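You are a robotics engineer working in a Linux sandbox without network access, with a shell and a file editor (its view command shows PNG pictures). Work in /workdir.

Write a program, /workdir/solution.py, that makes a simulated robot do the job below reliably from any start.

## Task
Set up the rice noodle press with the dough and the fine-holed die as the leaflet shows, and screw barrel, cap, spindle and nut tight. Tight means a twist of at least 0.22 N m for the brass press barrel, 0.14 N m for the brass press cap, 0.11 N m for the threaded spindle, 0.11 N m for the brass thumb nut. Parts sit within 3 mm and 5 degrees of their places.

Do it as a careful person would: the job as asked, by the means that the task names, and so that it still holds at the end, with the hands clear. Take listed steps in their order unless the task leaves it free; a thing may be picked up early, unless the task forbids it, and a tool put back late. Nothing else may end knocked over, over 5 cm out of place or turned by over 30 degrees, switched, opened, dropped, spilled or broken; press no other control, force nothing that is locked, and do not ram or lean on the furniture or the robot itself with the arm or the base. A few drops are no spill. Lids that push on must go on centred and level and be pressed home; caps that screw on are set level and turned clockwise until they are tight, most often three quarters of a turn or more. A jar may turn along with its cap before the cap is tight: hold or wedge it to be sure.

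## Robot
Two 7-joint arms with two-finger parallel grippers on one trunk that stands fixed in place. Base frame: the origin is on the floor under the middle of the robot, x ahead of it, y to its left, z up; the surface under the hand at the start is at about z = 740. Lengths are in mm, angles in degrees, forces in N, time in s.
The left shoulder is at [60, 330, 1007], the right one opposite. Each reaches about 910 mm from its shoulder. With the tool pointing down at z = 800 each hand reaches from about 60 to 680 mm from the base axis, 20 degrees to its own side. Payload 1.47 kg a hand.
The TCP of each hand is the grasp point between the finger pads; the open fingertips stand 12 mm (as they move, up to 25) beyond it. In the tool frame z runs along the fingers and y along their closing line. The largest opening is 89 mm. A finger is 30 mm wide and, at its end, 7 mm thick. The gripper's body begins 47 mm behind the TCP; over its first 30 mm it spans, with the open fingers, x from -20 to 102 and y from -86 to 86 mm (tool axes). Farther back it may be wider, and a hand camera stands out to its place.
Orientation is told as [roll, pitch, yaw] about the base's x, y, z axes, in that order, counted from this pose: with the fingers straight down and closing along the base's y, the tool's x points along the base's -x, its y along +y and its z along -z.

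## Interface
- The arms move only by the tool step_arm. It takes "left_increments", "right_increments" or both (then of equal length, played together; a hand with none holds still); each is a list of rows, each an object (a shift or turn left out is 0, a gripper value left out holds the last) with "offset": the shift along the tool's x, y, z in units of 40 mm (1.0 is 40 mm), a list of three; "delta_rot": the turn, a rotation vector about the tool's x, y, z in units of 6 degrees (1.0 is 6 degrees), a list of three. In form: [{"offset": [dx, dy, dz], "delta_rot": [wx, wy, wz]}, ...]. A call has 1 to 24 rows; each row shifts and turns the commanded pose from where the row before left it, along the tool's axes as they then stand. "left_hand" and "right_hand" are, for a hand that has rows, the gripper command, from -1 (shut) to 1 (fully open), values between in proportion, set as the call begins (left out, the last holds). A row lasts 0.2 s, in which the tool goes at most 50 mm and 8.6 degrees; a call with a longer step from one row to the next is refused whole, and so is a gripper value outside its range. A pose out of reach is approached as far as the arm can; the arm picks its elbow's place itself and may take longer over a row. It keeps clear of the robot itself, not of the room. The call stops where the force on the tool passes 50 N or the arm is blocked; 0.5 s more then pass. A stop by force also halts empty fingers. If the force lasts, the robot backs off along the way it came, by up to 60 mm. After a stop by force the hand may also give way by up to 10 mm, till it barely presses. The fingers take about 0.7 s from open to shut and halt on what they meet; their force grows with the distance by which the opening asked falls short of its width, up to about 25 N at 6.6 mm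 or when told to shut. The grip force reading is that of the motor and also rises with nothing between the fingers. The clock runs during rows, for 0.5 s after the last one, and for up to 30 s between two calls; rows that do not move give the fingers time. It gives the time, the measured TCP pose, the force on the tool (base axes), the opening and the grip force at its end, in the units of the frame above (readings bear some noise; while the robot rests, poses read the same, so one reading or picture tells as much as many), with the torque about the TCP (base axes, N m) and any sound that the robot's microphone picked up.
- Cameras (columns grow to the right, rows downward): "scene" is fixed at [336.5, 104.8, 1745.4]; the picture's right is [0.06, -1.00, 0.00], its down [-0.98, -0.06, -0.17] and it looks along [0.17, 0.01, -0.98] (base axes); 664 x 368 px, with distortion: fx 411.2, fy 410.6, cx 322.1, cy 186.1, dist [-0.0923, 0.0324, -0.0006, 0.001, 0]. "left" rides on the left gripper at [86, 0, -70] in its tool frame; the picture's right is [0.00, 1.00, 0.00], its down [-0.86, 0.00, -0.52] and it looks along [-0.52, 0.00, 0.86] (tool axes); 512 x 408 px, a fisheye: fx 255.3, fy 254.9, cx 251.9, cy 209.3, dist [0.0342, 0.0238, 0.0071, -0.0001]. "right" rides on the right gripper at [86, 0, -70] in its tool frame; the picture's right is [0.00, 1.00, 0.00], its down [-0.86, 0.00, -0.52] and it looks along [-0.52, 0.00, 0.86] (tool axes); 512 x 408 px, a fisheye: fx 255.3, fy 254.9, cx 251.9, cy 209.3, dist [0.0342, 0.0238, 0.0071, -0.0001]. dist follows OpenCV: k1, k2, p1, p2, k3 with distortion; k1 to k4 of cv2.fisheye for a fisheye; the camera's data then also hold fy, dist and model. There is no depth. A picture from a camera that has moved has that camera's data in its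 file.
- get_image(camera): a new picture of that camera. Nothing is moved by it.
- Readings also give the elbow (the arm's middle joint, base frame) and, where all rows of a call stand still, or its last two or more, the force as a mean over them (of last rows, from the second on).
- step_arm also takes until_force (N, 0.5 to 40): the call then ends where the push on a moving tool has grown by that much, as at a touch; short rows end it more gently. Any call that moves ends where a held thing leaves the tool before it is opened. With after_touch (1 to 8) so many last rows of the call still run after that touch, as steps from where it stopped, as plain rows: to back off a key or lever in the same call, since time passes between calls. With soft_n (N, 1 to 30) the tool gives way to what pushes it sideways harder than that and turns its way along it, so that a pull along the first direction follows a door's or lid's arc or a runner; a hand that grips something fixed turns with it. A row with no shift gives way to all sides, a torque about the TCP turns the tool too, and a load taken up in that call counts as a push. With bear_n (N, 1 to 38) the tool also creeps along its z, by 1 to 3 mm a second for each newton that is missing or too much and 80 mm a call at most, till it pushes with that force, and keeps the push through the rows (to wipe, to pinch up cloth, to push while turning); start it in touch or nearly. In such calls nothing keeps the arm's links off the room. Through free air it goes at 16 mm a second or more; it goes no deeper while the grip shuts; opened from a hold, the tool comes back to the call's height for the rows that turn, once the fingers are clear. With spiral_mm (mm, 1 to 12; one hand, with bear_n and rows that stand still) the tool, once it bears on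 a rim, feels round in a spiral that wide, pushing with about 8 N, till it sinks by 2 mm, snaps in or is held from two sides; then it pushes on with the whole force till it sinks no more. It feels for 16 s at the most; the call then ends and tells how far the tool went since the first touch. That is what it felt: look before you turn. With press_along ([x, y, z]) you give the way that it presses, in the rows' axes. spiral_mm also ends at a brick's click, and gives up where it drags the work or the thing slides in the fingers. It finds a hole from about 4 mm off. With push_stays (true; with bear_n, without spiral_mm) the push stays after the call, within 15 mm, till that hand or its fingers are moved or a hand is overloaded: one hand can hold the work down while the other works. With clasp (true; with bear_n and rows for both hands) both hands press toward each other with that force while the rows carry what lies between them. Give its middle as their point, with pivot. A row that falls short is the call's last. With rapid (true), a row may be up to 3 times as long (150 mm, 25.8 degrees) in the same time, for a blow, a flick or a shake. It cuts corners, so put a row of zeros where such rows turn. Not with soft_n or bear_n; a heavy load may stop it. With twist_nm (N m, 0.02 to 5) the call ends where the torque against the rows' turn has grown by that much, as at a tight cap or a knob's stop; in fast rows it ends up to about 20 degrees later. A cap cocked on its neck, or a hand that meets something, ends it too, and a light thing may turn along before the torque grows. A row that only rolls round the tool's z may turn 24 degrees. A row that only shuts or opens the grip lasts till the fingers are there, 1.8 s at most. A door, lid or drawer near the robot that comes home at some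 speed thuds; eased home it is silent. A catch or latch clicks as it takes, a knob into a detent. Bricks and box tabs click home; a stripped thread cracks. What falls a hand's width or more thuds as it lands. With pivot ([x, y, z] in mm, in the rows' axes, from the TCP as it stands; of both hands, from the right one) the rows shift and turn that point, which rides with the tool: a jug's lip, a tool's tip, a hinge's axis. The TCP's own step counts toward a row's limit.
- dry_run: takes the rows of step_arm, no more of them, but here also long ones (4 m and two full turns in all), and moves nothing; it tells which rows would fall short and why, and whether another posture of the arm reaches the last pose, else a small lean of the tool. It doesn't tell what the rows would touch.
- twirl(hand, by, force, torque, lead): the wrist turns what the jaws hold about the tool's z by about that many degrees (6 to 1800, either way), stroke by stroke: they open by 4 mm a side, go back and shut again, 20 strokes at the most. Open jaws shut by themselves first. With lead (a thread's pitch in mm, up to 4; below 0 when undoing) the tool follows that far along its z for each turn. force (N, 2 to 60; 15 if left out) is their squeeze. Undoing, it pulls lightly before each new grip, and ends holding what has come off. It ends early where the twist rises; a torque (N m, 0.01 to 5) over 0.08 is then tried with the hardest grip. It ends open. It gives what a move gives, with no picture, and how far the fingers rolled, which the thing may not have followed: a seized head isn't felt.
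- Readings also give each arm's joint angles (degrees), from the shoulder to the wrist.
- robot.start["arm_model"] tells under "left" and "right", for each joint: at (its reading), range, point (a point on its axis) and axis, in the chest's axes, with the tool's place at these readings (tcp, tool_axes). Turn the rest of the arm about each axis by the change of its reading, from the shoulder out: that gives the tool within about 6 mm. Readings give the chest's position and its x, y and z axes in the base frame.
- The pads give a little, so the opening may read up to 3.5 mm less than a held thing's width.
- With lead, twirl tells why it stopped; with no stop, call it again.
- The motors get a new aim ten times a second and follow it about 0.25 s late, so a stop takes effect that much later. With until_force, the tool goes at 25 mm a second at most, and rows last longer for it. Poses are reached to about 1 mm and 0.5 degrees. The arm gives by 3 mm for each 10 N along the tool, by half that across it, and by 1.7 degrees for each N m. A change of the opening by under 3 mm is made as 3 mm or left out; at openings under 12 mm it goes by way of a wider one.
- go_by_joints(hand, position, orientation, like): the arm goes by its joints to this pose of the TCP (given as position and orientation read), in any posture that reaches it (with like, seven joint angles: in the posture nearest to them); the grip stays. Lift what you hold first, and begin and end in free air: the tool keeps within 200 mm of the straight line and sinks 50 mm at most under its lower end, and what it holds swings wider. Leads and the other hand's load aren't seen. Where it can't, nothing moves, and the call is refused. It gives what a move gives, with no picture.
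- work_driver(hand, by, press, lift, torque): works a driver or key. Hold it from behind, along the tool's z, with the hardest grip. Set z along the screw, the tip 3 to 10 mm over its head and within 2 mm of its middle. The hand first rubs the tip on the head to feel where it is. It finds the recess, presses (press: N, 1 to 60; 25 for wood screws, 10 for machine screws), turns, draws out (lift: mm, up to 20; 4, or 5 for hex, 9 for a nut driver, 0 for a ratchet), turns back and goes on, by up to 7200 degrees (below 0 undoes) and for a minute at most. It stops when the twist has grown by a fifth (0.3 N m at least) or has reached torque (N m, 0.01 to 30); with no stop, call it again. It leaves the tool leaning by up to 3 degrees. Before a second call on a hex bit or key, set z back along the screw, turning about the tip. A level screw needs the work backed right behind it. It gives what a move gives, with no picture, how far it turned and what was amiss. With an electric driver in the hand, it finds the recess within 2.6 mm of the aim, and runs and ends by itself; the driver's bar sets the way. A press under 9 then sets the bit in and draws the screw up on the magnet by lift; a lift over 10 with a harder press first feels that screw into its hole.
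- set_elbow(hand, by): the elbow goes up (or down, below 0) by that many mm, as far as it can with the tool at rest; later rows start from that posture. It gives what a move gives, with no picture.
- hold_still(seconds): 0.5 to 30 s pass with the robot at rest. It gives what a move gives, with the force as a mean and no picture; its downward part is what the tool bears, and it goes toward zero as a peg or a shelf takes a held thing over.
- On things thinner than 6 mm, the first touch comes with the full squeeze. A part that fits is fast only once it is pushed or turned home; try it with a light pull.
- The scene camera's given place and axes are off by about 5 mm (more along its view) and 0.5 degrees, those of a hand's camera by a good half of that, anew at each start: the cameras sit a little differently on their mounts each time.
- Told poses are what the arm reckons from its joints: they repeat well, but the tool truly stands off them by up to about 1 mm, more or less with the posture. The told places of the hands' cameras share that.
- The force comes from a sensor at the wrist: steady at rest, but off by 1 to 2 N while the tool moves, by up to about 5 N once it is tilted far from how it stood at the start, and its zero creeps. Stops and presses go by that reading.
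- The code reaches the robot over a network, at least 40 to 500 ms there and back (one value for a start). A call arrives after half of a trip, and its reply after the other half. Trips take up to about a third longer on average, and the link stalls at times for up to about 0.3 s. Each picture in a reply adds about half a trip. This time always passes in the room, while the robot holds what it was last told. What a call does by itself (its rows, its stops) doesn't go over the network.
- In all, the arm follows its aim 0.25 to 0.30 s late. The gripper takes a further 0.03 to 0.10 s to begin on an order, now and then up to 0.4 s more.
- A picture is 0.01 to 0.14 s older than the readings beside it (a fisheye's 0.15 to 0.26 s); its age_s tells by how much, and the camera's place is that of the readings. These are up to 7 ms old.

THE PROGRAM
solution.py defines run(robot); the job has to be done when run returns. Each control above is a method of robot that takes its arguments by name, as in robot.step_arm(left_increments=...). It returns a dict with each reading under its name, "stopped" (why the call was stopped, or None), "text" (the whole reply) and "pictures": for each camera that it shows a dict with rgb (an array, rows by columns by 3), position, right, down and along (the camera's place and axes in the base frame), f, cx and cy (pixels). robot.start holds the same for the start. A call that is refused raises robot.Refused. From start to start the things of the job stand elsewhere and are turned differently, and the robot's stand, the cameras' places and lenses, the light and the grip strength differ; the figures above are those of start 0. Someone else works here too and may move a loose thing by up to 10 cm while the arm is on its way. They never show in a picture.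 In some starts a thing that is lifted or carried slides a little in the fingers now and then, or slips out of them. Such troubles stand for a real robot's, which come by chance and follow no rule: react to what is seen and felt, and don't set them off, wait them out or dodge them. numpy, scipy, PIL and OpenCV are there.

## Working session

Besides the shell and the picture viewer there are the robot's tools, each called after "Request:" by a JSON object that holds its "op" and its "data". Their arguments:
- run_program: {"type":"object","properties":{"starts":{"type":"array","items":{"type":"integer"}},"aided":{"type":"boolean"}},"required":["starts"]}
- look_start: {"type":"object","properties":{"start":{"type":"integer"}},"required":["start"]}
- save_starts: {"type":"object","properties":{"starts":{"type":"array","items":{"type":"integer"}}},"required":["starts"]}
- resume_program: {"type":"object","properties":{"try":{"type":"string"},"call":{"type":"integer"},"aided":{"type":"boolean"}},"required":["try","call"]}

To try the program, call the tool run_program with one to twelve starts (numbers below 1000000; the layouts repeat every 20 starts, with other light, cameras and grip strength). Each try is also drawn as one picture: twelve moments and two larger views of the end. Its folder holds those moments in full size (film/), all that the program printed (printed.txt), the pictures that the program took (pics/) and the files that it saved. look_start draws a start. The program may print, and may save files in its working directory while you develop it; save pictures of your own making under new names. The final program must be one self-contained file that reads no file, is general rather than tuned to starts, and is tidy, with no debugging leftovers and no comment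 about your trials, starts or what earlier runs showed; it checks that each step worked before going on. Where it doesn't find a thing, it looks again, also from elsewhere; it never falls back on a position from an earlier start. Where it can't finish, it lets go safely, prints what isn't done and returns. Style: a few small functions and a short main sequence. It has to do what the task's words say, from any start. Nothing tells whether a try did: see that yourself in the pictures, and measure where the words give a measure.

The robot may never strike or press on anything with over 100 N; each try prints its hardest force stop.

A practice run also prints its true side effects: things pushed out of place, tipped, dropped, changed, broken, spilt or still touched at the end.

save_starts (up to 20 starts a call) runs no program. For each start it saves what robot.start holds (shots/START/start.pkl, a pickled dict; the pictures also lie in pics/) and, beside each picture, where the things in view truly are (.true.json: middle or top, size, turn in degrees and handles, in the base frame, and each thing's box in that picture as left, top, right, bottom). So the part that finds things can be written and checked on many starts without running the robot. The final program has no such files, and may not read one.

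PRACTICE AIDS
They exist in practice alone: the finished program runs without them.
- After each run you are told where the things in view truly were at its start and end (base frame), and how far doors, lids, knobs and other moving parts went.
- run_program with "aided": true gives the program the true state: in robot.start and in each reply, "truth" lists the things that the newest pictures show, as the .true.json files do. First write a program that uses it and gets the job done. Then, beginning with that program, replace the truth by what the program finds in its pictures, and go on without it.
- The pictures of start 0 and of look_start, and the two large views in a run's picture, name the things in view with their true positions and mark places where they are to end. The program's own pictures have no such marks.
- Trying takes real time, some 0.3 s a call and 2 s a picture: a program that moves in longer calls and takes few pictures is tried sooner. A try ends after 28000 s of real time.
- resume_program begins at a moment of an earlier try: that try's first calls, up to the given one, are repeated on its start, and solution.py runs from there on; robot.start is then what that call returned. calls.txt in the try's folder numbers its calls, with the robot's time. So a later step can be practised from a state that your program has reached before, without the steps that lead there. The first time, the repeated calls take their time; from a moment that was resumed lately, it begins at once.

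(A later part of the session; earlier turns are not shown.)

```bash
cd /workdir && sed -n 830,1250p solution.py
```

```text
    """The tool's pose that grips a toppled part across its axis, camera away from its top; None at a wrong yaw."""
    axis = place.axes[:, 2]
    axes = turn((heading(axis) + yaw) * UP) @ turn([0, lean, 0]) @ DOWN
    x, y, z = axis @ axes
    if x > 0.1 or abs(y) > 0.1 or z < -0.26:
        return None
    across = axes[:, 2] - z * axis
    middle = fallen.shape.drums_at + (fallen.pinch - 15 * norm(across)) * UP
    tips = Pose(place.at + place.axes @ middle + 10 * across, axes)
    return shifted(at_least(tips, 2 + 15 * abs(axes[2, 0])), -fingertip(fallen.width) * axes[:, 2])


def either_end_up(name, place):
    """A part's pose, and the reversed one if both of its ends are alike."""
    if name not in ("die", "barrel", "dough"):
        return [place]
    return [place, Pose(place.at + 2 * place.axes @ hull(FALLEN[name].shape)[1], place.axes @ DOWN)]


def reaches_press(bench, arm, name):
    """Whether an arm can hold a part just clear of the press."""
    part, earlier = PARTS[name], list(PARTS)[:list(PARTS).index(name)]
    height = top_of(press_shape(earlier)) + 8 + part.pinch + fingertip(part.width)
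    return arm.stretch(Pose(bench.press + height * UP, DOWN)) < REACH


def grasps(bench, name, place, fitted, arms, leans):
    """Yields the ways in which the arms can get at a part, with the room that each leaves."""
    part, gripping = (FALLEN[name], straddling) if toppled(place) else (PARTS[name], pinching)
    posts, distance = bench.posts(name, fitted), apart(bench.clutter[:, :3], place.at)
    clutter = bench.clutter[((distance > part.width / 2 + 25) | toppled(place)) & (distance < 170)]
    for arm, yaw, lean in itertools.product(arms, range(0, 360, 180 if part.shape.lines else 15), leans):
        tool = gripping(part, place, yaw, lean)
        if not tool or arm.stretch(shifted(tool, 40 * UP)) > REACH:
            continue
        if abs(arm.wrist_at(tool)) > WRIST_RANGE + 20 * toppled(place):
            continue
        way_in = [arm.within_reach(at_least(tool, height)) for height in np.linspace(0, skyline(fitted) + 45, 7)]
        balls = [arm.balls(pose, part.width + LEEWAY) for pose in way_in]
        room = np.min([gaps(some, posts) for some in balls], 0)
        crowding = np.sum(np.maximum(30 - room, 0) ** 2) + np.sum(np.clip(12 - gaps(balls[0], clutter), 0, 25) ** 2)
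        effort = 10 * abs(lean) + 0.2 * arm.stretch(tool) + (arm.wrist_at(tool) / 60) ** 4
        jaws = tool.axes[:, 1]
        blocked = sum(apart(tool.at, was.at) < 12 and abs(jaws @ was.axes[:, 1]) > 0.9 for was in bench.blocked)
        cost = crowding + effort + 2e4 * abs(jaws[2]) + 5e3 * blocked
        yield Grasp(cost, 0 if blocked else room.min(), arm, tool, lean, place)


def straight_grasp(bench, name, place, fitted):
    """The best roomy grasp from straight above by an arm that also reaches the press, if there is one."""
    arms = [arm for arm in bench.arms if reaches_press(bench, arm, name)]
    return cheapest(grasp for grasp in grasps(bench, name, place, fitted, arms, [0]) if grasp.room > 4)


def cheapest(choices):
    return min(choices, key=lambda grasp: grasp.cost, default=None)


def hover(bench, name):
    """Brings an open hand just above a loose part, following it if it has been moved."""
    part, views = PARTS[name], []
    for _ in range(5):
        place = bench.places[name]
        grasp = straight_grasp(bench, name, place, bench.fitted)
        grasp = grasp or cheapest(grasps(bench, name, place, bench.fitted, bench.arms, LEANS))
        if not grasp:
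            raise Trouble(f"the {name} is out of reach")
        bench.travel(grasp.arm, shifted(grasp.tool, (top_of(part.shape) - part.pinch + 15) * UP), part.width + LEEWAY)
        views = views[-1:] + [grasp.arm.look()]
        if not spot_part(bench, views, name):
            break
        seen = bench.places[name]
        if norm(seen.at - place.at) < 6 and norm(turn_between(place.axes, seen.axes)) < 10:
            tool = Pose(grasp.tool.at + seen.at - place.at, seen.axes @ place.axes.T @ grasp.tool.axes)
            return grasp._replace(tool=tool, place=seen)
    raise Trouble(f"the {name} is not where it seemed to be")


def close_on(arm, name, width):
    """Shuts the fingers on a part, softly on the dough."""
    if name == "dough":
        arm.grip_softly(width - 5.8)
    else:
        arm.grip(0)
    if not arm.holds(width):
        arm.grip(width + LEEWAY)
        raise Trouble(f"the fingers did not close on the {name}")


def pick_upright(bench, name):
    """Grips a standing part and tells how it sits in the hand."""
    part, grasp = PARTS[name], hover(bench, name)
    arm, tool = grasp.arm, grasp.tool
    del bench.places[name]
    arm.settle(at_least(tool, arm.at[2]), 0.8)
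    if arm.move(tool, pace=5, until_force=6) and arm.at[2] > tool.at[2] + 2:
        bench.places[name] = grasp.place
        bench.blocked.append(tool)
        raise Trouble(f"the fingers met something beside the {name}")
    place = fit([arm.look()], part.shape, grasp.place, 3, 3)
    if place.score < 0.8 * CONVINCING:
        raise Trouble(f"the {name} is not between the fingers")
    arm.settle(shifted(tool, place.at - grasp.place.at), 0.5)
    close_on(arm, name, part.width)
    return Hold(name, grasp._replace(place=place))


def feel_down(bench, grasp, fallen):
    """Lowers the fingers round a toppled part; where they meet something, they ease it aside."""
    arm, jaws = grasp.arm, grasp.tool.axes[:, 1]
    back, away = (10 - fallen.pinch) / 3 * grasp.place.axes[:, 2], np.sign((arm.at - bench.press) @ jaws) * jaws
    for shift in (0 * away, 4 * away, -4 * away, 20 * away, back, -20 * away):
        tool = shifted(grasp.tool, shift * FLAT)
        arm.move(at_least(tool, arm.at[2]), pace=2, until_force=12)
        if not arm.move(tool, pace=4, until_force=5):
            return
        arm.move(shifted(arm, 2.5 * UP))
        if arm.at[2] < tool.at[2] + 10:
            return
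    raise Trouble("the fingers find no room beside a fallen part")


def pick_toppled(bench, name):
    """Grips a toppled part across its axis, if possible leaving free an arm that reaches the press."""
    fallen, places = FALLEN[name], filter(toppled, either_end_up(name, bench.places.pop(name)))
    choices = [grasp for place in places for grasp in grasps(bench, name, place, bench.fitted, bench.arms, LEANS)]
    if not choices:
        raise Trouble(f"the fallen {name} is out of reach")
    grasp = min(choices, key=lambda grasp: grasp.cost - 1000 * reaches_press(bench, bench.other(grasp.arm), name))
    arm, above = grasp.arm, shifted(grasp.tool, (fallen.width / 2 + 35) * UP)
    bench.travel(arm, above, fallen.width + 10)
    arm.settle(above, 0.8)
    feel_down(bench, grasp, fallen)
    close_on(arm, name, fallen.width)
    jaws = grasp.tool.axes[:, 1]
    centred = shifted(grasp.place, (arm.at - grasp.tool.at) @ jaws * jaws)
    return grasp._replace(tool=Pose(arm.at, grasp.tool.axes), place=centred)


def present(bench, grasp):
    """Holds a toppled part high between the arms, its top toward the other hand; gives its pose there."""
    giver, side = grasp.arm, grasp.arm.side
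    offset, axes = (grasp.place.at - grasp.tool.at) @ grasp.tool.axes, grasp.tool.axes.T @ grasp.place.axes
    lean = np.degrees(np.arccos(np.clip(-axes[2, 2], -1, 1))) / 2
    meeting = Pose(np.array([380, 0, skyline(bench.fitted) + lean + 20]),
                   turn([-lean * side, 0, 0]) @ turn(-90 * side * UP) @ DOWN)
    bench.travel(giver, meeting, overhang=40)
    giver.settle(meeting, 1)
    return Pose(giver.at + giver.axes @ offset, giver.axes @ axes)


def take_crosswise(bench, name, giver, place):
    """Grips a presented part from its top with the other hand, between the giver's fingers."""
    taker, outward = bench.other(giver), place.axes[:, 2]
    part = PARTS[name]._replace(pinch=10) if name == "nut" else PARTS[name]
    tools = [pinching(part, place, yaw, 0) for yaw in range(0, 360, 180 if part.shape.lines else 3)]
    tool = min(tools, key=lambda tool: 1000 * abs(tool.axes[:, 1] @ giver.axes[:, 1]) + abs(taker.wrist_at(tool)))
    bench.cross(taker, shifted(tool, 130 * outward), part.width + LEEWAY, 25)
    try:
        taker.settle(shifted(tool, 60 * outward), 0.8)
        taker.move(tool, pace=4, until_force=8)
        taker.settle(tool, 0.5)
        close_on(taker, name, part.width)
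    except Trouble:
        taker.move(shifted(taker, 100 * outward))
        raise
    return Hold(name, Grasp(0, 0, taker, tool, 0, place))


def hand_over(bench, name, grasp):
    """Rights a toppled part by passing it to the other hand; if that fails, lays it back."""
    giver, width = grasp.arm, FALLEN[name].width
    try:
        hold = take_crosswise(bench, name, giver, present(bench, grasp))
    except Trouble:
        if giver.holds(width):
            bench.travel(giver, shifted(grasp.tool, 2 * UP), overhang=40)
        raise
    finally:
        giver.grip(width + LEEWAY)
    giver.move(shifted(giver, -100 * giver.axes[:, 2]))
    bench.travel(hold.arm, hold.arm.pointing_down(hold.arm.at, 0), overhang=hold.offset[2] + 5)
    hold.origin = hold.upright_at(grasp.tool.at * FLAT, 0)
    return hold


def pick(bench, name):
    """Gets a loose part into a hand, however it lies, and tells how it sits there."""
    if name not in bench.places:
        find_part(bench, name)
    if toppled(bench.places[name]):
        hold = hand_over(bench, name, pick_toppled(bench, name))
        if hold.part.rest:
            return hold
        move_to_free_spot(bench, hold, bench.fitted)
    return pick_upright(bench, name)


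def put_down(bench, hold, tool):
    """Sets a held part down gently where the tool's pose puts it, or else where the hand was stopped."""
    arm = hold.arm
    try:
        bench.travel(arm, shifted(tool, 40 * UP), overhang=hold.offset[2] + 5)
        arm.settle(shifted(tool, 35 * UP), 0.7)
    finally:
        arm.lower(hold.height() + 3, pace=3)
        place = hold.pose()
        ground = min(0, hold.part.rest, key=lambda height: abs(height - place.at[2]))
        bench.places[hold.name] = Pose(place.at * FLAT + ground * UP, turn(heading(place.axes[:, 0]) * UP))
        arm.grip(hold.part.width + LEEWAY)


def move_to_free_spot(bench, hold, fitted):
    """Puts a held part on bare table where it can be gripped straight once these parts are fitted."""
    name, cells = hold.name, GRID[::16, ::16].reshape(-1, 3)
    room = gaps(np.c_[cells, cells[:, 2]], np.vstack([bench.clutter, bench.posts(name, bench.fitted)]))
    axes = turn(heading(hold.pose().axes[:, 0]) * UP)
    for cell in cells[np.argsort(0.1 * apart(cells, hold.origin.at) - np.minimum(room, 70))][:80]:
        place = Pose(cell - axes @ hull(FALLEN[name].shape)[1] * FLAT, axes)
        grasp = cheapest(grasps(bench, name, place, bench.fitted, [hold.arm], [hold.lean]))
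        if grasp and grasp.room > 10 and straight_grasp(bench, name, shifted(place, 20 * UP), fitted):
            return put_down(bench, hold, grasp.tool)
    put_down(bench, hold, hold.origin)
    raise Trouble(f"there is no free spot for the {name}")


def make_handy(bench, name, fitted):
    """Moves a part that could not be gripped straight once these parts are fitted."""
    if name in bench.places and not PARTS[name].rest and not straight_grasp(bench, name, bench.places[name], fitted):
        move_to_free_spot(bench, pick(bench, name), fitted)


# ---------------------------------------------------------------- fitting parts

def starting_wrist(bench, hold):
    """Wound back for a thread; for the crank, so that its knob ends out of the way to the nut."""
    if hold.name == "crank" and "nut" in bench.places:
        toward_nut = bench.places["nut"].at - bench.press
        return min(range(-40, WRIST_RANGE - 10, 10),
                   key=lambda wrist: toward_nut @ hold.upright_at(bench.press, wrist - 50).axes @ hold.axes[:, 0])
    return WRIST_RANGE - 15 if hold.part.turns or hold.name == "crank" else np.clip(hold.arm.wrist, -120, 120)


def line_up(bench, hold):
    """Holds a part just above the press, on its axis."""
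    wrist, top = starting_wrist(bench, hold), top_of(press_shape(bench.fitted))
    for aside in (70, -70, 70, -70) if hold.name == "crank" else (0, 0, 70, -70, 0):
        tool, expected = hold.upright_at(bench.press + (top + 25) * UP, wrist), bench.press
        bench.travel(hold.arm, shifted(tool, aside * tool.axes[:, 1]), overhang=hold.offset[2] + 5)
        view = hold.look()
        if hold.axes[2, 2] > -0.96:
            raise Trouble(f"the {hold.name} hangs askew in the fingers")
        if spot_press(bench, [view]) and apart(bench.press, expected) < 4:
            hold.arm.move(hold.upright_at(bench.press + (top + 15) * UP, wrist))
            return hold.arm.settle(hold.upright_at(bench.press + (top + 5) * UP, wrist))
    raise Trouble("the press is not where it seemed to be")


def has_caught(arm):
    """Lifts a held part a little to feel whether the press hangs on its thread."""
    arm.move(shifted(arm, 4 * UP))
    if arm.load < 8:
        return False
    arm.move(shifted(arm, -4 * UP))
    return True


def set_in(hold):
    """Lowers a part to its entry, feeling for the opening if it lands on the rim."""
    arm, entry = hold.arm, hold.part.entry
    hangs = hold.name in ("dough", "piston")
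    for feel in (False, False, True, True):
        if feel and hold.name != "dough":
            arm.step([STILL] * 3, bear_n=4, spiral_mm=3)
        if not arm.lower(max(hold.height() - entry, 0) + (0 if hangs else 12)) and not hangs:
            raise Trouble(f"the {hold.name} met nothing")
        if hold.height() < entry + (8 if hold.name == "spindle" else 2):
            return
        hold.look()
    if not has_caught(arm):
        raise Trouble(f"the {hold.name} does not go in")


def slip_on_square(hold):
    """Turns the crank on the spindle with a slight wiggle until it drops over the square."""
    arm, down = hold.arm, -hold.axes[:, 2]
    start, pressing = Pose(arm.at, arm.axes), {"pivot": hold.offset.tolist(), "press_along": down.tolist()}
    for wiggle in (0.7, 1.1, 0.9, 1.6):
        circling = np.diff(wiggle * np.exp(2j * np.pi * np.arange(10) / 4.5))
        shifts = [hold.axes @ [way.real, way.imag, 0] for way in circling]
        arm.step([np.r_[wiggle * hold.axes[:, 0], 0, 0, 0]])
        for _ in range(8):
            arm.step([np.r_[shift, 1.5 * down] for shift in shifts], bear_n=4, twist_nm=0.08, **pressing)
            if arm.stopped or hold.height() < hold.part.entry - 3:
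                arm.step([np.r_[shift / 2, 0, 0, 0] for shift in shifts], bear_n=6, **pressing)
            if hold.height() < hold.part.seat + 3.5:
                return
        arm.move(Pose(start.at + 4 * UP, arm.axes), shifted(start, 4 * UP))
        arm.settle(shifted(start, 3 * UP))
        arm.lower(12)
    raise Trouble("the crank does not go over the square")


def twist_up(arm, twist, slack):
    """Turns on in small steps until a twist is felt; gives the highest that was."""
    felt = [0]
    while felt[-1] < twist and len(felt) < 15 and arm.wrist > -WRIST_RANGE - 15:
        arm.roll(3)
        felt.append(arm.twist - slack)
    return max(felt)


def screw(bench, hold):
    """Screws a part home stroke by stroke: briskly at first, slowly toward the seat."""
    arm, part = hold.arm, PARTS[hold.name]
    whole, turned, slack = 360 * part.turns, 0, arm.twist
    for _ in range(2 * part.turns + 5):
        stroke, brisk = arm.wrist + WRIST_RANGE, whole - 70 - turned
        if brisk > 10:
            turned += arm.roll(min(stroke, brisk), bear_n=4, twist_nm=1.3 * part.twist)
        else:
            turned += arm.roll(stroke, 6, twist_nm=0.6 * part.twist)
        if arm.stopped and twist_up(arm, 1.6 * part.twist, slack) > 1.3 * part.twist:
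            return
        arm.grip(part.width + 8)
        arm.roll(arm.wrist - WRIST_RANGE)
        height = np.interp(turned, [0, whole], [part.entry, part.seat]) + part.pinch + fingertip(part.width)
        arm.settle(arm.pointing_down(bench.press + height * UP, arm.wrist), 0.5)
        slack = arm.twist
        close_on(arm, hold.name, part.width)
    if not has_caught(arm):  # The barrel's ends look alike, but only one fits the stand.
        put_down(bench, hold, hold.origin)
        bench.places[hold.name] = either_end_up(hold.name, bench.places[hold.name])[-1]
    raise Trouble(f"the {hold.name} does not get tight")


def fills_press(views, part, seat):
    """Whether a part's brass, or else its white, shows all round inside the press."""
    _, green, blue = colours(views, seat.at + arc(15, top_of(part.shape))[:, :3]).T + 0.05
    low, high = np.percentile(1 - blue / green, [20, 70])
    return low > 0.3 if part.brass else high < 0.25 and len(green) > 1


def is_seated(bench, arm, name, axes=LEVEL):
    """Looks whether a part sits in its place; one that lies deep in the press is looked at from right above."""
    part, deep = PARTS[name], name in ("die", "dough")
    shape = Shape(part.shape.drums[-1:]) if name == "piston" else part.shape
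    for wrist in (np.clip(arm.wrist, -120, 120), 60, -60):
        tool = arm.pointing_down(bench.press + (skyline([*bench.fitted, name]) + 45) * UP, wrist)
        arm.move(at_least(arm, tool.at[2]))
        bench.travel(arm, shifted(tool, -70 * deep * tool.axes[:, 0]), WIDEST)
        views = [arm.look()]
        if spot_press(bench, views):
            seat = Pose(bench.press + part.seat * UP, axes)
            seen = fit(views, shape, shifted(seat, 4 * UP), z=7, tilt=10 * (name == "crank"))
            near = seen.score > 0.8 * CONVINCING and norm(seen.at - seat.at) < (7 if name == "crank" else 3)
            if fills_press(views, part, seat) if deep else near:
                bench.places[name] = seat
                return True
    return False


def bring_to_press(bench, hold):
    """Takes a held part to its entry; if that fails, puts it back."""
    if hold.lean or not reaches_press(bench, hold.arm, hold.name):
        move_to_free_spot(bench, hold, bench.fitted)
        raise Trouble(f"the {hold.name} needs another grip")
    try:
        if norm(hold.pose().at - bench.press - hold.part.entry * UP) > 3:
            line_up(bench, hold)
            set_in(hold)
        if hold.name == "crank":
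            slip_on_square(hold)
    except Trouble:
        if hold.firm():
            put_down(bench, hold, hold.origin)
        raise


def install(bench, name):
    """Fetches a part, fits it to the press and checks that it sits there."""
    may_have_fallen_in = name not in bench.places and name in ("die", "dough", "piston")
    if may_have_fallen_in and is_seated(bench, bench.nearest_arm(bench.press), name):
        return
    hold = pick(bench, name)
    bring_to_press(bench, hold)
    try:
        if hold.part.turns:
            screw(bench, hold)
    finally:
        hold.arm.grip(hold.part.width + 7)
    if not is_seated(bench, hold.arm, name, hold.pose().axes):
        raise Trouble(f"the {name} does not sit in its place")


def persist(step, bench, *arguments):
    """Does a step; if it runs into trouble, looks where the press stands and begins anew, a few times."""
    for tries_left in reversed(range(7)):
        try:
            return step(bench, *arguments)
        except Trouble:
            if not tries_left:
                raise
            find_press(bench)


def run(robot):
    bench, order = Bench(robot), list(PARTS)
    try:
        survey(bench)
        for index, name in enumerate(order):
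            persist(make_handy, bench, name, order[:index])
        for name in order:
            persist(install, bench, name)
            bench.fitted.append(name)
    except (Trouble, robot.Refused) as trouble:
        print(f"Not fitted: {', '.join(order[len(bench.fitted):])} ({trouble}).")
    for arm in bench.arms:
        with suppress(Trouble, robot.Refused):
            bench.park(arm)
```

Request:
{"op": "run_program", "data": {"starts": [110,111,112,113,114,115,116,117,118,119,120,121]}}

```text
start 110: the program ran to its end; ended at 816 s after 477 calls; force stops 0; side effects: none; picture: runs/029_start110/film.png
truly, at the start (base frame, mm): three-legged press stand middle [638.0, -25.0, 787.0], turned -90.0 degrees; fine-holed die middle [425.0, 44.0, 763.0], turned 89.0 degrees; rice dough roll middle [612.0, 130.0, 771.0], turned 99.0 degrees; steel piston middle [700.0, -180.0, 755.0], turned 29.0 degrees; press crank middle [506.0, -244.0, 765.0], turned 58.0 degrees; brass press barrel middle [716.0, 151.0, 785.0], turned 60.0 degrees; brass press cap middle [607.0, -152.0, 757.0], turned -67.0 degrees; threaded spindle middle [421.0, -117.0, 796.0], turned 89.0 degrees; brass thumb nut middle [751.0, -52.0, 747.0], turned -99.0 degrees; tiffin spoon middle [442.0, 268.0, 811.0], turned -90.0 degrees; tiffin fork middle [506.0, 268.0, 811.0], turned -90.0 degrees; star die middle [426.0, 126.0, 763.0], turned 89.0 degrees; wide-holed die middle [423.0, -38.0, 763.0], turned 89.0 degrees; wooden die board middle [424.0, 8.0, 758.0], turned -91.0 degrees; wooden cutlery block middle [474.0, 270.0, 758.0], turned -90.0 degrees; folded blue t-shirt middle [489.0, -436.0, 771.0], turned -89.0 degrees
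truly, at the end (base frame, mm): three-legged press stand middle [638.0, -25.0, 787.0], turned -90.0 degrees; rice dough roll middle [635.0, -25.0, 850.0], turned 82.0 degrees; steel piston middle [633.0, -25.0, 893.0], turned 52.0 degrees; press crank middle [632.0, -59.0, 1009.0], turned -94.0 degrees; brass press barrel middle [634.0, -25.0, 868.0], turned -158.0 degrees; brass press cap middle [634.0, -25.0, 918.0], turned -177.0 degrees; threaded spindle middle [634.0, -25.0, 957.0], turned -91.0 degrees; brass thumb nut middle [634.0, -25.0, 1002.0], turned -49.0 degrees; tiffin spoon middle [442.0, 268.0, 811.0], turned -90.0 degrees; folded blue t-shirt middle [489.0, -436.0, 771.0], turned -89.0 degrees; tiffin fork middle [506.0, 268.0, 811.0], turned -90.0 degrees; teal cup lid middle [449.0, 458.0, 746.0], turned 90.0 degrees; teal cup lid middle [449.0, 372.0, 746.0], turned 90.0 degrees; folded blue t-shirt middle [499.0, -432.0, 750.0], turned -91.0 degrees; stew cup middle [534.0, 458.0, 755.0], turned 90.0 degrees; carrier handle middle [494.0, 575.0, 764.0], turned -90.0 degrees

start 111: the program ran to its end; ended at 760 s after 418 calls; force stops 0; side effects: none; picture: runs/029_start111/film.png
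truly, at the start (base frame, mm): three-legged press stand middle [504.0, 84.0, 787.0], turned -88.0 degrees; fine-holed die middle [360.0, 142.0, 763.0], turned 93.0 degrees; rice dough roll middle [489.0, 236.0, 771.0], turned 85.0 degrees; steel piston middle [624.0, -15.0, 755.0], turned 89.0 degrees; press crank middle [428.0, -70.0, 765.0], turned -90.0 degrees; brass press barrel middle [589.0, 250.0, 785.0], turned -167.0 degrees; brass press cap middle [502.0, -59.0, 757.0], turned -84.0 degrees; threaded spindle middle [369.0, -19.0, 796.0], turned 93.0 degrees; brass thumb nut middle [288.0, 25.0, 747.0], turned -75.0 degrees; tiffin spoon middle [342.0, 368.0, 811.0], turned -90.0 degrees; tiffin fork middle [406.0, 368.0, 811.0], turned -90.0 degrees; wide-holed die middle [364.0, 60.0, 763.0], turned 93.0 degrees; star die middle [355.0, 224.0, 763.0], turned 93.0 degrees; wooden die board middle [362.0, 106.0, 758.0], turned -87.0 degrees; wooden cutlery block middle [374.0, 370.0, 758.0], turned -90.0 degrees; folded blue t-shirt middle [389.0, -337.0, 771.0], turned -89.0 degrees
truly, at the end (base frame, mm): three-legged press stand middle [504.0, 84.0, 787.0], turned -88.0 degrees; press crank middle [498.0, 118.0, 1009.0], turned 92.0 degrees; brass press barrel middle [500.0, 84.0, 868.0], turned -136.0 degrees; brass press cap middle [500.0, 84.0, 918.0], turned 147.0 degrees; threaded spindle middle [500.0, 84.0, 957.0], turned -175.0 degrees; brass thumb nut middle [500.0, 84.0, 1002.0], turned 10.0 degrees; tiffin fork middle [406.0, 368.0, 811.0], turned -90.0 degrees; tiffin spoon middle [342.0, 368.0, 811.0], turned -90.0 degrees; sauce cup middle [434.0, 472.0, 755.0], turned 90.0 degrees; folded blue t-shirt middle [389.0, -337.0,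 771.0], turned -89.0 degrees; wooden cutlery block middle [374.0, 370.0, 758.0], turned -90.0 degrees; teal cup lid middle [349.0, 472.0, 746.0], turned 90.0 degrees; stew cup middle [434.0, 558.0, 755.0], turned 90.0 degrees; folded blue t-shirt middle [399.0, -333.0, 750.0], turned -91.0 degrees; teal cup lid middle [349.0, 558.0, 746.0], turned 90.0 degrees; tiffin carrier lid middle [524.0, 360.0, 754.0], turned 90.0 degrees

start 112: the program ran to its end; ended at 626 s after 420 calls; force stops 0; side effects: none; picture: runs/029_start112/film.png
truly, at the start (base frame, mm): three-legged press stand middle [572.0, 10.0, 787.0], turned -91.0 degrees; fine-holed die middle [345.0, 102.0, 763.0], turned 90.0 degrees; rice dough roll middle [480.0, 156.0, 771.0], turned 74.0 degrees; steel piston middle [599.0, -132.0, 755.0], turned 77.0 degrees; press crank middle [419.0, -144.0, 765.0], turned -14.0 degrees; brass press barrel middle [579.0, 144.0, 785.0], turned -102.0 degrees; brass press cap middle [524.0, -132.0, 757.0], turned 96.0 degrees; threaded spindle middle [344.0, -59.0, 796.0], turned 90.0 degrees; brass thumb nut middle [417.0, -58.0, 747.0], turned 142.0 degrees; tiffin fork middle [406.0, 318.0, 811.0], turned -90.0 degrees; tiffin spoon middle [342.0, 318.0, 811.0], turned -90.0 degrees; star die middle [346.0, 184.0, 763.0], turned 90.0 degrees; small steel saucer middle [480.0, 156.0, 745.0], turned 74.0 degrees; wooden cutlery block middle [374.0, 320.0, 758.0], turned -90.0 degrees; wooden die board middle [345.0, 66.0, 758.0], turned -90.0 degrees; tiffin carrier lid middle [524.0, 310.0, 754.0], turned 90.0 degrees
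truly, at the end (base frame, mm): three-legged press stand middle [572.0, 10.0, 787.0], turned -91.0 degrees; press crank middle [595.0, -10.0, 1009.0], turned -37.0 degrees; brass press barrel middle [567.0, 10.0, 868.0], turned 40.0 degrees; brass press cap middle [567.0, 10.0, 918.0], turned -31.0 degrees; threaded spindle middle [567.0, 10.0, 957.0], turned -124.0 degrees; brass thumb nut middle [567.0, 10.0, 1002.0], turned -41.0 degrees; tiffin fork middle [406.0, 318.0, 811.0], turned -90.0 degrees; tiffin spoon middle [342.0, 318.0, 811.0], turned -90.0 degrees; folded blue t-shirt middle [389.0, -387.0, 771.0], turned -89.0 degrees; sauce cup middle [434.0, 422.0, 755.0], turned 90.0 degrees; stew cup middle [434.0, 508.0, 755.0], turned 90.0 degrees; teal cup lid middle [349.0, 422.0, 746.0], turned 90.0 degrees; folded blue t-shirt middle [399.0, -383.0, 750.0], turned -91.0 degrees; teal cup lid middle [349.0, 508.0, 746.0], turned 90.0 degrees; wooden cutlery block middle [374.0, 320.0, 758.0], turned -90.0 degrees; tiffin carrier frame middle [529.0, 625.0, 838.0], turned -90.0 degrees

start 113: the program ran to its end; ended at 774 s after 442 calls; force stops 0; side effects: none; picture: runs/029_start113/film.png
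truly, at the start (base frame, mm): three-legged press stand middle [544.0, -81.0, 787.0], turned -85.0 degrees; fine-holed die middle [330.0, 20.0, 763.0], turned 93.0 degrees; rice dough roll middle [434.0, 83.0, 771.0], turned 97.0 degrees; steel piston middle [612.0, -233.0, 755.0], turned 91.0 degrees; press crank middle [408.0, -60.0, 765.0], turned 83.0 degrees; brass press barrel middle [568.0, 62.0, 785.0], turned -27.0 degrees; brass press cap middle [511.0, -226.0, 757.0], turned -127.0 degrees; threaded spindle middle [339.0, -140.0, 796.0], turned 93.0 degrees; brass thumb nut middle [625.0, 180.0, 747.0], turned -138.0 degrees; tiffin spoon middle [342.0, 218.0, 811.0], turned -90.0 degrees; tiffin fork middle [406.0, 218.0, 811.0], turned -90.0 degrees; star die middle [326.0, 102.0, 763.0], turned 93.0 degrees; wooden cutlery block middle [374.0, 220.0, 758.0], turned -90.0 degrees; small steel saucer middle [434.0, 83.0, 745.0], turned 97.0 degrees; wide-holed die middle [335.0, -62.0, 763.0], turned 93.0 degrees; wooden die board middle [332.0, -16.0, 758.0], turned -87.0 degrees
truly, at the end (base frame, mm): three-legged press stand middle [544.0, -81.0, 787.0], turned -86.0 degrees; press crank middle [557.0, -111.0, 1009.0], turned -60.0 degrees; brass press barrel middle [540.0, -81.0, 868.0], turned 99.0 degrees; brass press cap middle [540.0, -81.0, 918.0], turned 111.0 degrees; threaded spindle middle [540.0, -81.0, 957.0], turned -147.0 degrees; brass thumb nut middle [540.0, -81.0, 1002.0], turned 104.0 degrees; folded blue t-shirt middle [389.0, -487.0, 771.0], turned -89.0 degrees; tiffin carrier frame middle [529.0, 525.0, 838.0], turned -90.0 degrees; stew cup middle [434.0, 408.0, 755.0], turned 90.0 degrees; carrier handle middle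 [394.0, 525.0, 764.0], turned -90.0 degrees; folded blue t-shirt middle [399.0, -483.0, 750.0], turned -91.0 degrees; teal cup lid middle [349.0, 408.0, 746.0], turned 90.0 degrees; tiffin fork middle [406.0, 218.0, 811.0], turned -90.0 degrees; sauce cup middle [434.0, 322.0, 755.0], turned 90.0 degrees; tiffin spoon middle [342.0, 218.0, 811.0], turned -90.0 degrees; teal cup lid middle [349.0, 322.0, 746.0], turned 90.0 degrees

start 114: the program ran to its end; ended at 723 s after 428 calls; force stops 0; side effects: none; picture: runs/029_start114/film.png
truly, at the start (base frame, mm): three-legged press stand middle [628.0, 29.0, 787.0], turned -92.0 degrees; fine-holed die middle [391.0, 81.0, 763.0], turned 89.0 degrees; rice dough roll middle [503.0, 188.0, 771.0], turned 88.0 degrees; steel piston middle [709.0, -141.0, 755.0], turned 4.0 degrees; press crank middle [475.0, -107.0, 765.0], turned -89.0 degrees; brass press barrel middle [476.0, 81.0, 785.0], turned 5.0 degrees; brass press cap middle [612.0, -117.0, 757.0], turned 71.0 degrees; threaded spindle middle [390.0, -80.0, 796.0], turned 89.0 degrees; brass thumb nut middle [400.0, -156.0, 747.0], turned 6.0 degrees; tiffin fork middle [456.0, 318.0, 811.0], turned -90.0 degrees; tiffin spoon middle [392.0, 318.0, 811.0], turned -90.0 degrees; star die middle [392.0, 163.0, 763.0], turned 89.0 degrees; small steel saucer middle [503.0, 188.0, 745.0], turned 88.0 degrees; wooden cutlery block middle [424.0, 320.0, 758.0], turned -90.0 degrees; wooden die board middle [391.0, 45.0, 758.0], turned -91.0 degrees; wide-holed die middle [391.0, -1.0, 763.0], turned 89.0 degrees
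truly, at the end (base frame, mm): three-legged press stand middle [628.0, 29.0, 787.0], turned -92.0 degrees; press crank middle [648.0, 52.0, 1009.0], turned 43.0 degrees; brass press barrel middle [623.0, 29.0, 868.0], turned 145.0 degrees; brass press cap middle [623.0, 29.0, 918.0], turned 21.0 degrees; threaded spindle middle [623.0, 29.0, 957.0], turned -135.0 degrees; brass thumb nut middle [623.0, 29.0, 1002.0], turned 150.0 degrees; tiffin spoon middle [392.0, 318.0, 811.0], turned -90.0 degrees; tiffin fork middle [456.0, 318.0, 811.0], turned -90.0 degrees; folded blue t-shirt middle [439.0, -387.0, 771.0], turned -89.0 degrees; teal cup lid middle [399.0, 422.0, 746.0], turned 90.0 degrees; sauce cup middle [484.0, 422.0, 755.0], turned 90.0 degrees; teal cup lid middle [399.0, 508.0, 746.0], turned 90.0 degrees; folded blue t-shirt middle [449.0, -383.0, 750.0], turned -91.0 degrees; stew cup middle [484.0, 508.0, 755.0], turned 90.0 degrees; wooden cutlery block middle [424.0, 320.0, 758.0], turned -90.0 degrees; carrier handle middle [444.0, 625.0, 764.0], turned -90.0 degrees

start 115: the program ran to its end; ended at 824 s after 433 calls; force stops 0; side effects: none; picture: runs/029_start115/film.png
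truly, at the start (base frame, mm): three-legged press stand middle [606.0, -24.0, 787.0], turned -86.0 degrees; fine-holed die middle [381.0, -21.0, 763.0], turned 84.0 degrees; rice dough roll middle [492.0, 138.0, 771.0], turned 87.0 degrees; steel piston middle [686.0, -177.0, 755.0], turned 58.0 degrees; press crank middle [469.0, -128.0, 765.0], turned -104.0 degrees; brass press barrel middle [614.0, 151.0, 785.0], turned 101.0 degrees; brass press cap middle [561.0, -165.0, 757.0], turned 73.0 degrees; threaded spindle middle [365.0, -181.0, 796.0], turned 84.0 degrees; brass thumb nut middle [681.0, 124.0, 747.0], turned 40.0 degrees; wide-holed die middle [373.0, -103.0, 763.0], turned 84.0 degrees; wooden die board middle [377.0, -57.0, 758.0], turned -96.0 degrees; tiffin spoon middle [392.0, 268.0, 811.0], turned -90.0 degrees; tiffin fork middle [456.0, 268.0, 811.0], turned -90.0 degrees; star die middle [389.0, 60.0, 763.0], turned 84.0 degrees; wooden cutlery block middle [424.0, 270.0, 758.0], turned -90.0 degrees; folded blue t-shirt middle [439.0, -437.0, 771.0], turned -89.0 degrees
truly, at the end (base frame, mm): three-legged press stand middle [606.0, -24.0, 787.0], turned -86.0 degrees; press crank middle [609.0, -58.0, 1009.0], turned -79.0 degrees; brass press barrel middle [602.0, -24.0, 868.0], turned -160.0 degrees; brass press cap middle [602.0, -24.0, 918.0], turned -127.0 degrees; threaded spindle middle [602.0, -25.0, 957.0], turned -76.0 degrees; brass thumb nut middle [602.0, -25.0, 1002.0], turned -73.0 degrees; folded blue t-shirt middle [439.0, -437.0, 771.0], turned -89.0 degrees; tiffin spoon middle [392.0, 268.0, 811.0], turned -90.0 degrees; tiffin fork middle [456.0, 268.0, 811.0], turned -90.0 degrees; teal cup lid middle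 [399.0, 458.0, 746.0], turned 90.0 degrees; folded blue t-shirt middle [449.0, -432.0, 750.0], turned -91.0 degrees; stew cup middle [484.0, 458.0, 755.0], turned 90.0 degrees; teal cup lid middle [399.0, 372.0, 746.0], turned 90.0 degrees; sauce cup middle [484.0, 372.0, 755.0], turned 90.0 degrees; carrier handle middle [444.0, 575.0, 764.0], turned -90.0 degrees; tiffin carrier frame middle [579.0, 575.0, 838.0], turned -90.0 degrees

start 116: the program ran to its end; ended at 699 s after 436 calls; force stops 0; side effects: none; picture: runs/029_start116/film.png
truly, at the start (base frame, mm): three-legged press stand middle [500.0, 21.0, 787.0], turned -94.0 degrees; fine-holed die middle [342.0, 70.0, 763.0], turned 92.0 degrees; rice dough roll middle [502.0, 186.0, 771.0], turned 85.0 degrees; steel piston middle [642.0, -55.0, 755.0], turned -134.0 degrees; press crank middle [414.0, -126.0, 765.0], turned 77.0 degrees; brass press barrel middle [625.0, 195.0, 785.0], turned 26.0 degrees; brass press cap middle [485.0, -104.0, 757.0], turned 90.0 degrees; threaded spindle middle [347.0, -91.0, 796.0], turned 92.0 degrees; brass thumb nut middle [627.0, 36.0, 747.0], turned -15.0 degrees; tiffin spoon middle [342.0, 318.0, 811.0], turned -90.0 degrees; tiffin fork middle [406.0, 318.0, 811.0], turned -90.0 degrees; wide-holed die middle [344.0, -12.0, 763.0], turned 92.0 degrees; star die middle [340.0, 152.0, 763.0], turned 92.0 degrees; folded blue t-shirt middle [389.0, -387.0, 771.0], turned -89.0 degrees; folded blue t-shirt middle [399.0, -382.0, 750.0], turned -91.0 degrees; wooden die board middle [343.0, 34.0, 758.0], turned -88.0 degrees
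truly, at the end (base frame, mm): three-legged press stand middle [500.0, 21.0, 787.0], turned -94.0 degrees; steel piston middle [496.0, 22.0, 893.0], turned -134.0 degrees; press crank middle [470.0, 43.0, 1009.0], turned 139.0 degrees; brass press barrel middle [495.0, 21.0, 868.0], turned -101.0 degrees; brass press cap middle [495.0, 21.0, 918.0], turned 0.0 degrees; threaded spindle middle [495.0, 21.0, 957.0], turned -128.0 degrees; brass thumb nut middle [495.0, 21.0, 1002.0], turned -22.0 degrees; tiffin fork middle [406.0, 318.0, 811.0], turned -90.0 degrees; tiffin spoon middle [342.0, 318.0, 811.0], turned -90.0 degrees; folded blue t-shirt middle [389.0, -387.0, 771.0], turned -89.0 degrees; sauce cup middle [434.0, 422.0, 755.0], turned 90.0 degrees; stew cup middle [434.0, 508.0, 755.0], turned 90.0 degrees; teal cup lid middle [349.0, 422.0, 746.0], turned 90.0 degrees; folded blue t-shirt middle [399.0, -382.0, 750.0], turned -91.0 degrees; teal cup lid middle [349.0, 508.0, 746.0], turned 90.0 degrees; wooden cutlery block middle [374.0, 320.0, 758.0], turned -90.0 degrees

start 117: the program ran to its end; ended at 804 s after 444 calls; force stops 0; side effects: none; picture: runs/029_start117/film.png
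truly, at the start (base frame, mm): three-legged press stand middle [602.0, -8.0, 787.0], turned 5.0 degrees; fine-holed die middle [369.0, 77.0, 763.0], turned 87.0 degrees; rice dough roll middle [476.0, 143.0, 771.0], turned 87.0 degrees; steel piston middle [456.0, -64.0, 755.0], turned -75.0 degrees; press crank middle [523.0, -155.0, 765.0], turned -148.0 degrees; brass press barrel middle [622.0, 143.0, 785.0], turned -36.0 degrees; brass press cap middle [680.0, -163.0, 757.0], turned -19.0 degrees; threaded spindle middle [362.0, -84.0, 796.0], turned 87.0 degrees; brass thumb nut middle [379.0, 224.0, 747.0], turned -85.0 degrees; tiffin fork middle [456.0, 318.0, 811.0], turned -90.0 degrees; tiffin spoon middle [392.0, 318.0, 811.0], turned -90.0 degrees; star die middle [373.0, 158.0, 763.0], turned 87.0 degrees; small steel saucer middle [476.0, 143.0, 745.0], turned 87.0 degrees; wooden cutlery block middle [424.0, 320.0, 758.0], turned -90.0 degrees; wide-holed die middle [365.0, -5.0, 763.0], turned 87.0 degrees; wooden die board middle [368.0, 41.0, 758.0], turned -93.0 degrees
truly, at the end (base frame, mm): three-legged press stand middle [602.0, -8.0, 787.0], turned 5.0 degrees; press crank middle [623.0, -39.0, 1009.0], turned -52.0 degrees; brass press barrel middle [602.0, -12.0, 868.0], turned 89.0 degrees; brass press cap middle [602.0, -12.0, 918.0], turned -99.0 degrees; threaded spindle middle [602.0, -12.0, 957.0], turned -139.0 degrees; brass thumb nut middle [602.0, -12.0, 1002.0], turned 125.0 degrees; tiffin spoon middle [392.0, 318.0, 811.0], turned -90.0 degrees; tiffin fork middle [456.0, 318.0, 811.0], turned -90.0 degrees; folded blue t-shirt middle [439.0, -387.0, 771.0], turned -89.0 degrees; teal cup lid middle [399.0, 422.0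, 746.0], turned 90.0 degrees; sauce cup middle [484.0, 422.0, 755.0], turned 90.0 degrees; teal cup lid middle [399.0, 508.0, 746.0], turned 90.0 degrees; stew cup middle [484.0, 508.0, 755.0], turned 90.0 degrees; folded blue t-shirt middle [449.0, -383.0, 750.0], turned -91.0 degrees; wooden cutlery block middle [424.0, 320.0, 758.0], turned -90.0 degrees; carrier handle middle [444.0, 625.0, 764.0], turned -90.0 degrees

start 118: the program ran to its end; ended at 683 s after 411 calls; force stops 0; side effects: none; picture: runs/029_start118/film.png
truly, at the start (base frame, mm): three-legged press stand middle [566.0, 84.0, 787.0], turned -97.0 degrees; fine-holed die middle [341.0, 133.0, 763.0], turned 90.0 degrees; rice dough roll middle [459.0, 230.0, 771.0], turned 90.0 degrees; steel piston middle [420.0, 95.0, 755.0], turned 13.0 degrees; press crank middle [340.0, -146.0, 765.0], turned 48.0 degrees; brass press barrel middle [615.0, 239.0, 785.0], turned 21.0 degrees; brass press cap middle [531.0, -80.0, 757.0], turned 91.0 degrees; threaded spindle middle [342.0, -28.0, 796.0], turned 90.0 degrees; brass thumb nut middle [278.0, -59.0, 747.0], turned 163.0 degrees; folded blue t-shirt middle [389.0, -337.0, 771.0], turned -89.0 degrees; folded blue t-shirt middle [399.0, -332.0, 750.0], turned -91.0 degrees; star die middle [341.0, 215.0, 763.0], turned 90.0 degrees; wide-holed die middle [342.0, 51.0, 763.0], turned 90.0 degrees; wooden die board middle [342.0, 97.0, 758.0], turned -90.0 degrees; tiffin spoon middle [342.0, 368.0, 811.0], turned -90.0 degrees; tiffin fork middle [406.0, 368.0, 811.0], turned -90.0 degrees
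truly, at the end (base frame, mm): three-legged press stand middle [565.0, 84.0, 787.0], turned -97.0 degrees; press crank middle [541.0, 112.0, 1010.0], turned 126.0 degrees; brass press barrel middle [561.0, 85.0, 868.0], turned 133.0 degrees; brass press cap middle [561.0, 85.0, 918.0], turned -136.0 degrees; threaded spindle middle [561.0, 85.0, 957.0], turned -141.0 degrees; brass thumb nut middle [561.0, 85.0, 1002.0], turned 81.0 degrees; tiffin fork middle [406.0, 368.0, 811.0], turned -90.0 degrees; tiffin spoon middle [342.0, 368.0, 811.0], turned -90.0 degrees; sauce cup middle [434.0, 472.0, 755.0], turned 90.0 degrees; folded blue t-shirt middle [389.0, -337.0, 771.0], turned -89.0 degrees; wooden cutlery block middle [374.0, 370.0, 758.0], turned -90.0 degrees; teal cup lid middle [349.0, 472.0, 746.0], turned 90.0 degrees; stew cup middle [434.0, 558.0, 755.0], turned 90.0 degrees; folded blue t-shirt middle [399.0, -332.0, 750.0], turned -91.0 degrees; teal cup lid middle [349.0, 558.0, 746.0], turned 90.0 degrees; tiffin carrier lid middle [524.0, 360.0, 754.0], turned 90.0 degrees

start 119: the program ran to its end; ended at 806 s after 444 calls; force stops 0; side effects: none; picture: runs/029_start119/film.png
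truly, at the start (base frame, mm): three-legged press stand middle [626.0, -25.0, 787.0], turned 172.0 degrees; fine-holed die middle [400.0, 10.0, 763.0], turned 85.0 degrees; rice dough roll middle [519.0, 133.0, 771.0], turned 95.0 degrees; steel piston middle [760.0, -188.0, 755.0], turned -149.0 degrees; press crank middle [501.0, -122.0, 765.0], turned 97.0 degrees; brass press barrel middle [666.0, 140.0, 785.0], turned 155.0 degrees; brass press cap middle [576.0, -163.0, 757.0], turned 96.0 degrees; threaded spindle middle [386.0, -151.0, 796.0], turned 85.0 degrees; brass thumb nut middle [438.0, 175.0, 747.0], turned -41.0 degrees; tiffin spoon middle [392.0, 268.0, 811.0], turned -90.0 degrees; tiffin fork middle [456.0, 268.0, 811.0], turned -90.0 degrees; wide-holed die middle [393.0, -72.0, 763.0], turned 85.0 degrees; star die middle [408.0, 91.0, 763.0], turned 85.0 degrees; wooden die board middle [397.0, -26.0, 758.0], turned -95.0 degrees; folded blue t-shirt middle [439.0, -437.0, 771.0], turned -89.0 degrees; wooden cutlery block middle [424.0, 270.0, 758.0], turned -90.0 degrees
truly, at the end (base frame, mm): three-legged press stand middle [626.0, -25.0, 787.0], turned 173.0 degrees; press crank middle [647.0, -49.0, 1009.0], turned -55.0 degrees; brass press barrel middle [627.0, -21.0, 868.0], turned 26.0 degrees; brass press cap middle [627.0, -21.0, 918.0], turned 2.0 degrees; threaded spindle middle [627.0, -21.0, 957.0], turned -142.0 degrees; brass thumb nut middle [627.0, -21.0, 1002.0], turned 165.0 degrees; folded blue t-shirt middle [439.0, -437.0, 771.0], turned -89.0 degrees; tiffin spoon middle [392.0, 268.0, 811.0], turned -90.0 degrees; tiffin fork middle [456.0, 268.0, 811.0], turned -90.0 degrees; teal cup lid middle [399.0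, 458.0, 746.0], turned 90.0 degrees; folded blue t-shirt middle [449.0, -432.0, 750.0], turned -91.0 degrees; stew cup middle [484.0, 458.0, 755.0], turned 90.0 degrees; teal cup lid middle [399.0, 372.0, 746.0], turned 90.0 degrees; sauce cup middle [484.0, 372.0, 755.0], turned 90.0 degrees; tiffin carrier frame middle [579.0, 575.0, 838.0], turned -90.0 degrees; wooden cutlery block middle [424.0, 270.0, 758.0], turned -90.0 degrees

start 120: the program ran to its end; ended at 914 s after 493 calls; force stops 0; side effects: none; picture: runs/029_start120/film.png
truly, at the start (base frame, mm): three-legged press stand middle [625.0, 89.0, 787.0], turned -87.0 degrees; fine-holed die middle [380.0, 205.0, 763.0], turned 85.0 degrees; rice dough roll middle [480.0, 137.0, 771.0], turned 93.0 degrees; steel piston middle [672.0, -47.0, 755.0], turned -137.0 degrees; press crank middle [490.0, 27.0, 765.0], turned -97.0 degrees; brass press barrel middle [625.0, 240.0, 785.0], turned 24.0 degrees; brass press cap middle [562.0, -47.0, 757.0], turned -11.0 degrees; threaded spindle middle [366.0, 45.0, 796.0], turned 85.0 degrees; brass thumb nut middle [449.0, -106.0, 747.0], turned 103.0 degrees; folded blue t-shirt middle [439.0, -337.0, 771.0], turned -89.0 degrees; tiffin fork middle [456.0, 368.0, 811.0], turned -90.0 degrees; tiffin spoon middle [392.0, 368.0, 811.0], turned -90.0 degrees; folded blue t-shirt middle [449.0, -332.0, 750.0], turned -91.0 degrees; wide-holed die middle [373.0, 123.0, 763.0], turned 85.0 degrees; star die middle [386.0, 287.0, 763.0], turned 85.0 degrees; wooden die board middle [376.0, 169.0, 758.0], turned -95.0 degrees
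truly, at the end (base frame, mm): three-legged press stand middle [625.0, 89.0, 787.0], turned -88.0 degrees; press crank middle [627.0, 122.0, 1009.0], turned 78.0 degrees; brass press barrel middle [621.0, 89.0, 868.0], turned 126.0 degrees; brass press cap middle [621.0, 89.0, 918.0], turned 115.0 degrees; threaded spindle middle [621.0, 89.0, 957.0], turned -99.0 degrees; brass thumb nut middle [621.0, 89.0, 1002.0], turned -81.0 degrees; tiffin spoon middle [392.0, 368.0, 811.0], turned -90.0 degrees; tiffin fork middle [456.0, 368.0, 811.0], turned -90.0 degrees; folded blue t-shirt middle [439.0, -337.0, 771.0], turned -89.0 degrees; wooden cutlery block middle [424.0, 370.0, 758.0], turned -90.0 degrees; teal cup lid middle [399.0, 472.0, 746.0], turned 90.0 degrees; sauce cup middle [484.0, 472.0, 755.0], turned 90.0 degrees; teal cup lid middle [399.0, 558.0, 746.0], turned 90.0 degrees; stew cup middle [484.0, 558.0, 755.0], turned 90.0 degrees; folded blue t-shirt middle [449.0, -332.0, 750.0], turned -91.0 degrees; star die middle [386.0, 287.0, 763.0], turned 85.0 degrees

start 121: the program ran to its end; ended at 745 s after 467 calls; force stops 0; side effects: none; picture: runs/029_start121/film.png
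truly, at the start (base frame, mm): three-legged press stand middle [530.0, 16.0, 787.0], turned -90.0 degrees; fine-holed die middle [327.0, 115.0, 763.0], turned 95.0 degrees; rice dough roll middle [474.0, 167.0, 771.0], turned 112.0 degrees; steel piston middle [665.0, -63.0, 755.0], turned 158.0 degrees; press crank middle [447.0, -124.0, 765.0], turned 89.0 degrees; brass press barrel middle [609.0, 198.0, 785.0], turned 23.0 degrees; brass press cap middle [544.0, -125.0, 757.0], turned 15.0 degrees; threaded spindle middle [340.0, -45.0, 796.0], turned 95.0 degrees; brass thumb nut middle [683.0, 96.0, 747.0], turned 32.0 degrees; tiffin fork middle [406.0, 318.0, 811.0], turned -90.0 degrees; tiffin spoon middle [342.0, 318.0, 811.0], turned -90.0 degrees; star die middle [321.0, 197.0, 763.0], turned 95.0 degrees; small steel saucer middle [474.0, 167.0, 745.0], turned 112.0 degrees; wooden cutlery block middle [374.0, 320.0, 758.0], turned -90.0 degrees; wide-holed die middle [334.0, 33.0, 763.0], turned 95.0 degrees; wooden die board middle [330.0, 79.0, 758.0], turned -85.0 degrees
truly, at the end (base frame, mm): three-legged press stand middle [530.0, 15.0, 787.0], turned -91.0 degrees; press crank middle [509.0, 45.0, 1009.0], turned 119.0 degrees; brass press barrel middle [526.0, 15.0, 868.0], turned 119.0 degrees; brass press cap middle [526.0, 15.0, 918.0], turned -98.0 degrees; threaded spindle middle [526.0, 15.0, 957.0], turned -147.0 degrees; brass thumb nut middle [526.0, 15.0, 1002.0], turned -44.0 degrees; tiffin fork middle [406.0, 318.0, 811.0], turned -90.0 degrees; tiffin spoon middle [342.0, 318.0, 811.0], turned -90.0 degrees; folded blue t-shirt middle [389.0, -387.0, 771.0], turned -89.0 degrees; sauce cup middle [434.0, 422.0, 755.0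], turned 90.0 degrees; stew cup middle [434.0, 508.0, 755.0], turned 90.0 degrees; folded blue t-shirt middle [399.0, -383.0, 750.0], turned -91.0 degrees; teal cup lid middle [349.0, 422.0, 746.0], turned 90.0 degrees; teal cup lid middle [349.0, 508.0, 746.0], turned 90.0 degrees; wooden cutlery block middle [374.0, 320.0, 758.0], turned -90.0 degrees; tiffin carrier frame middle [529.0, 625.0, 838.0], turned -90.0 degrees
```

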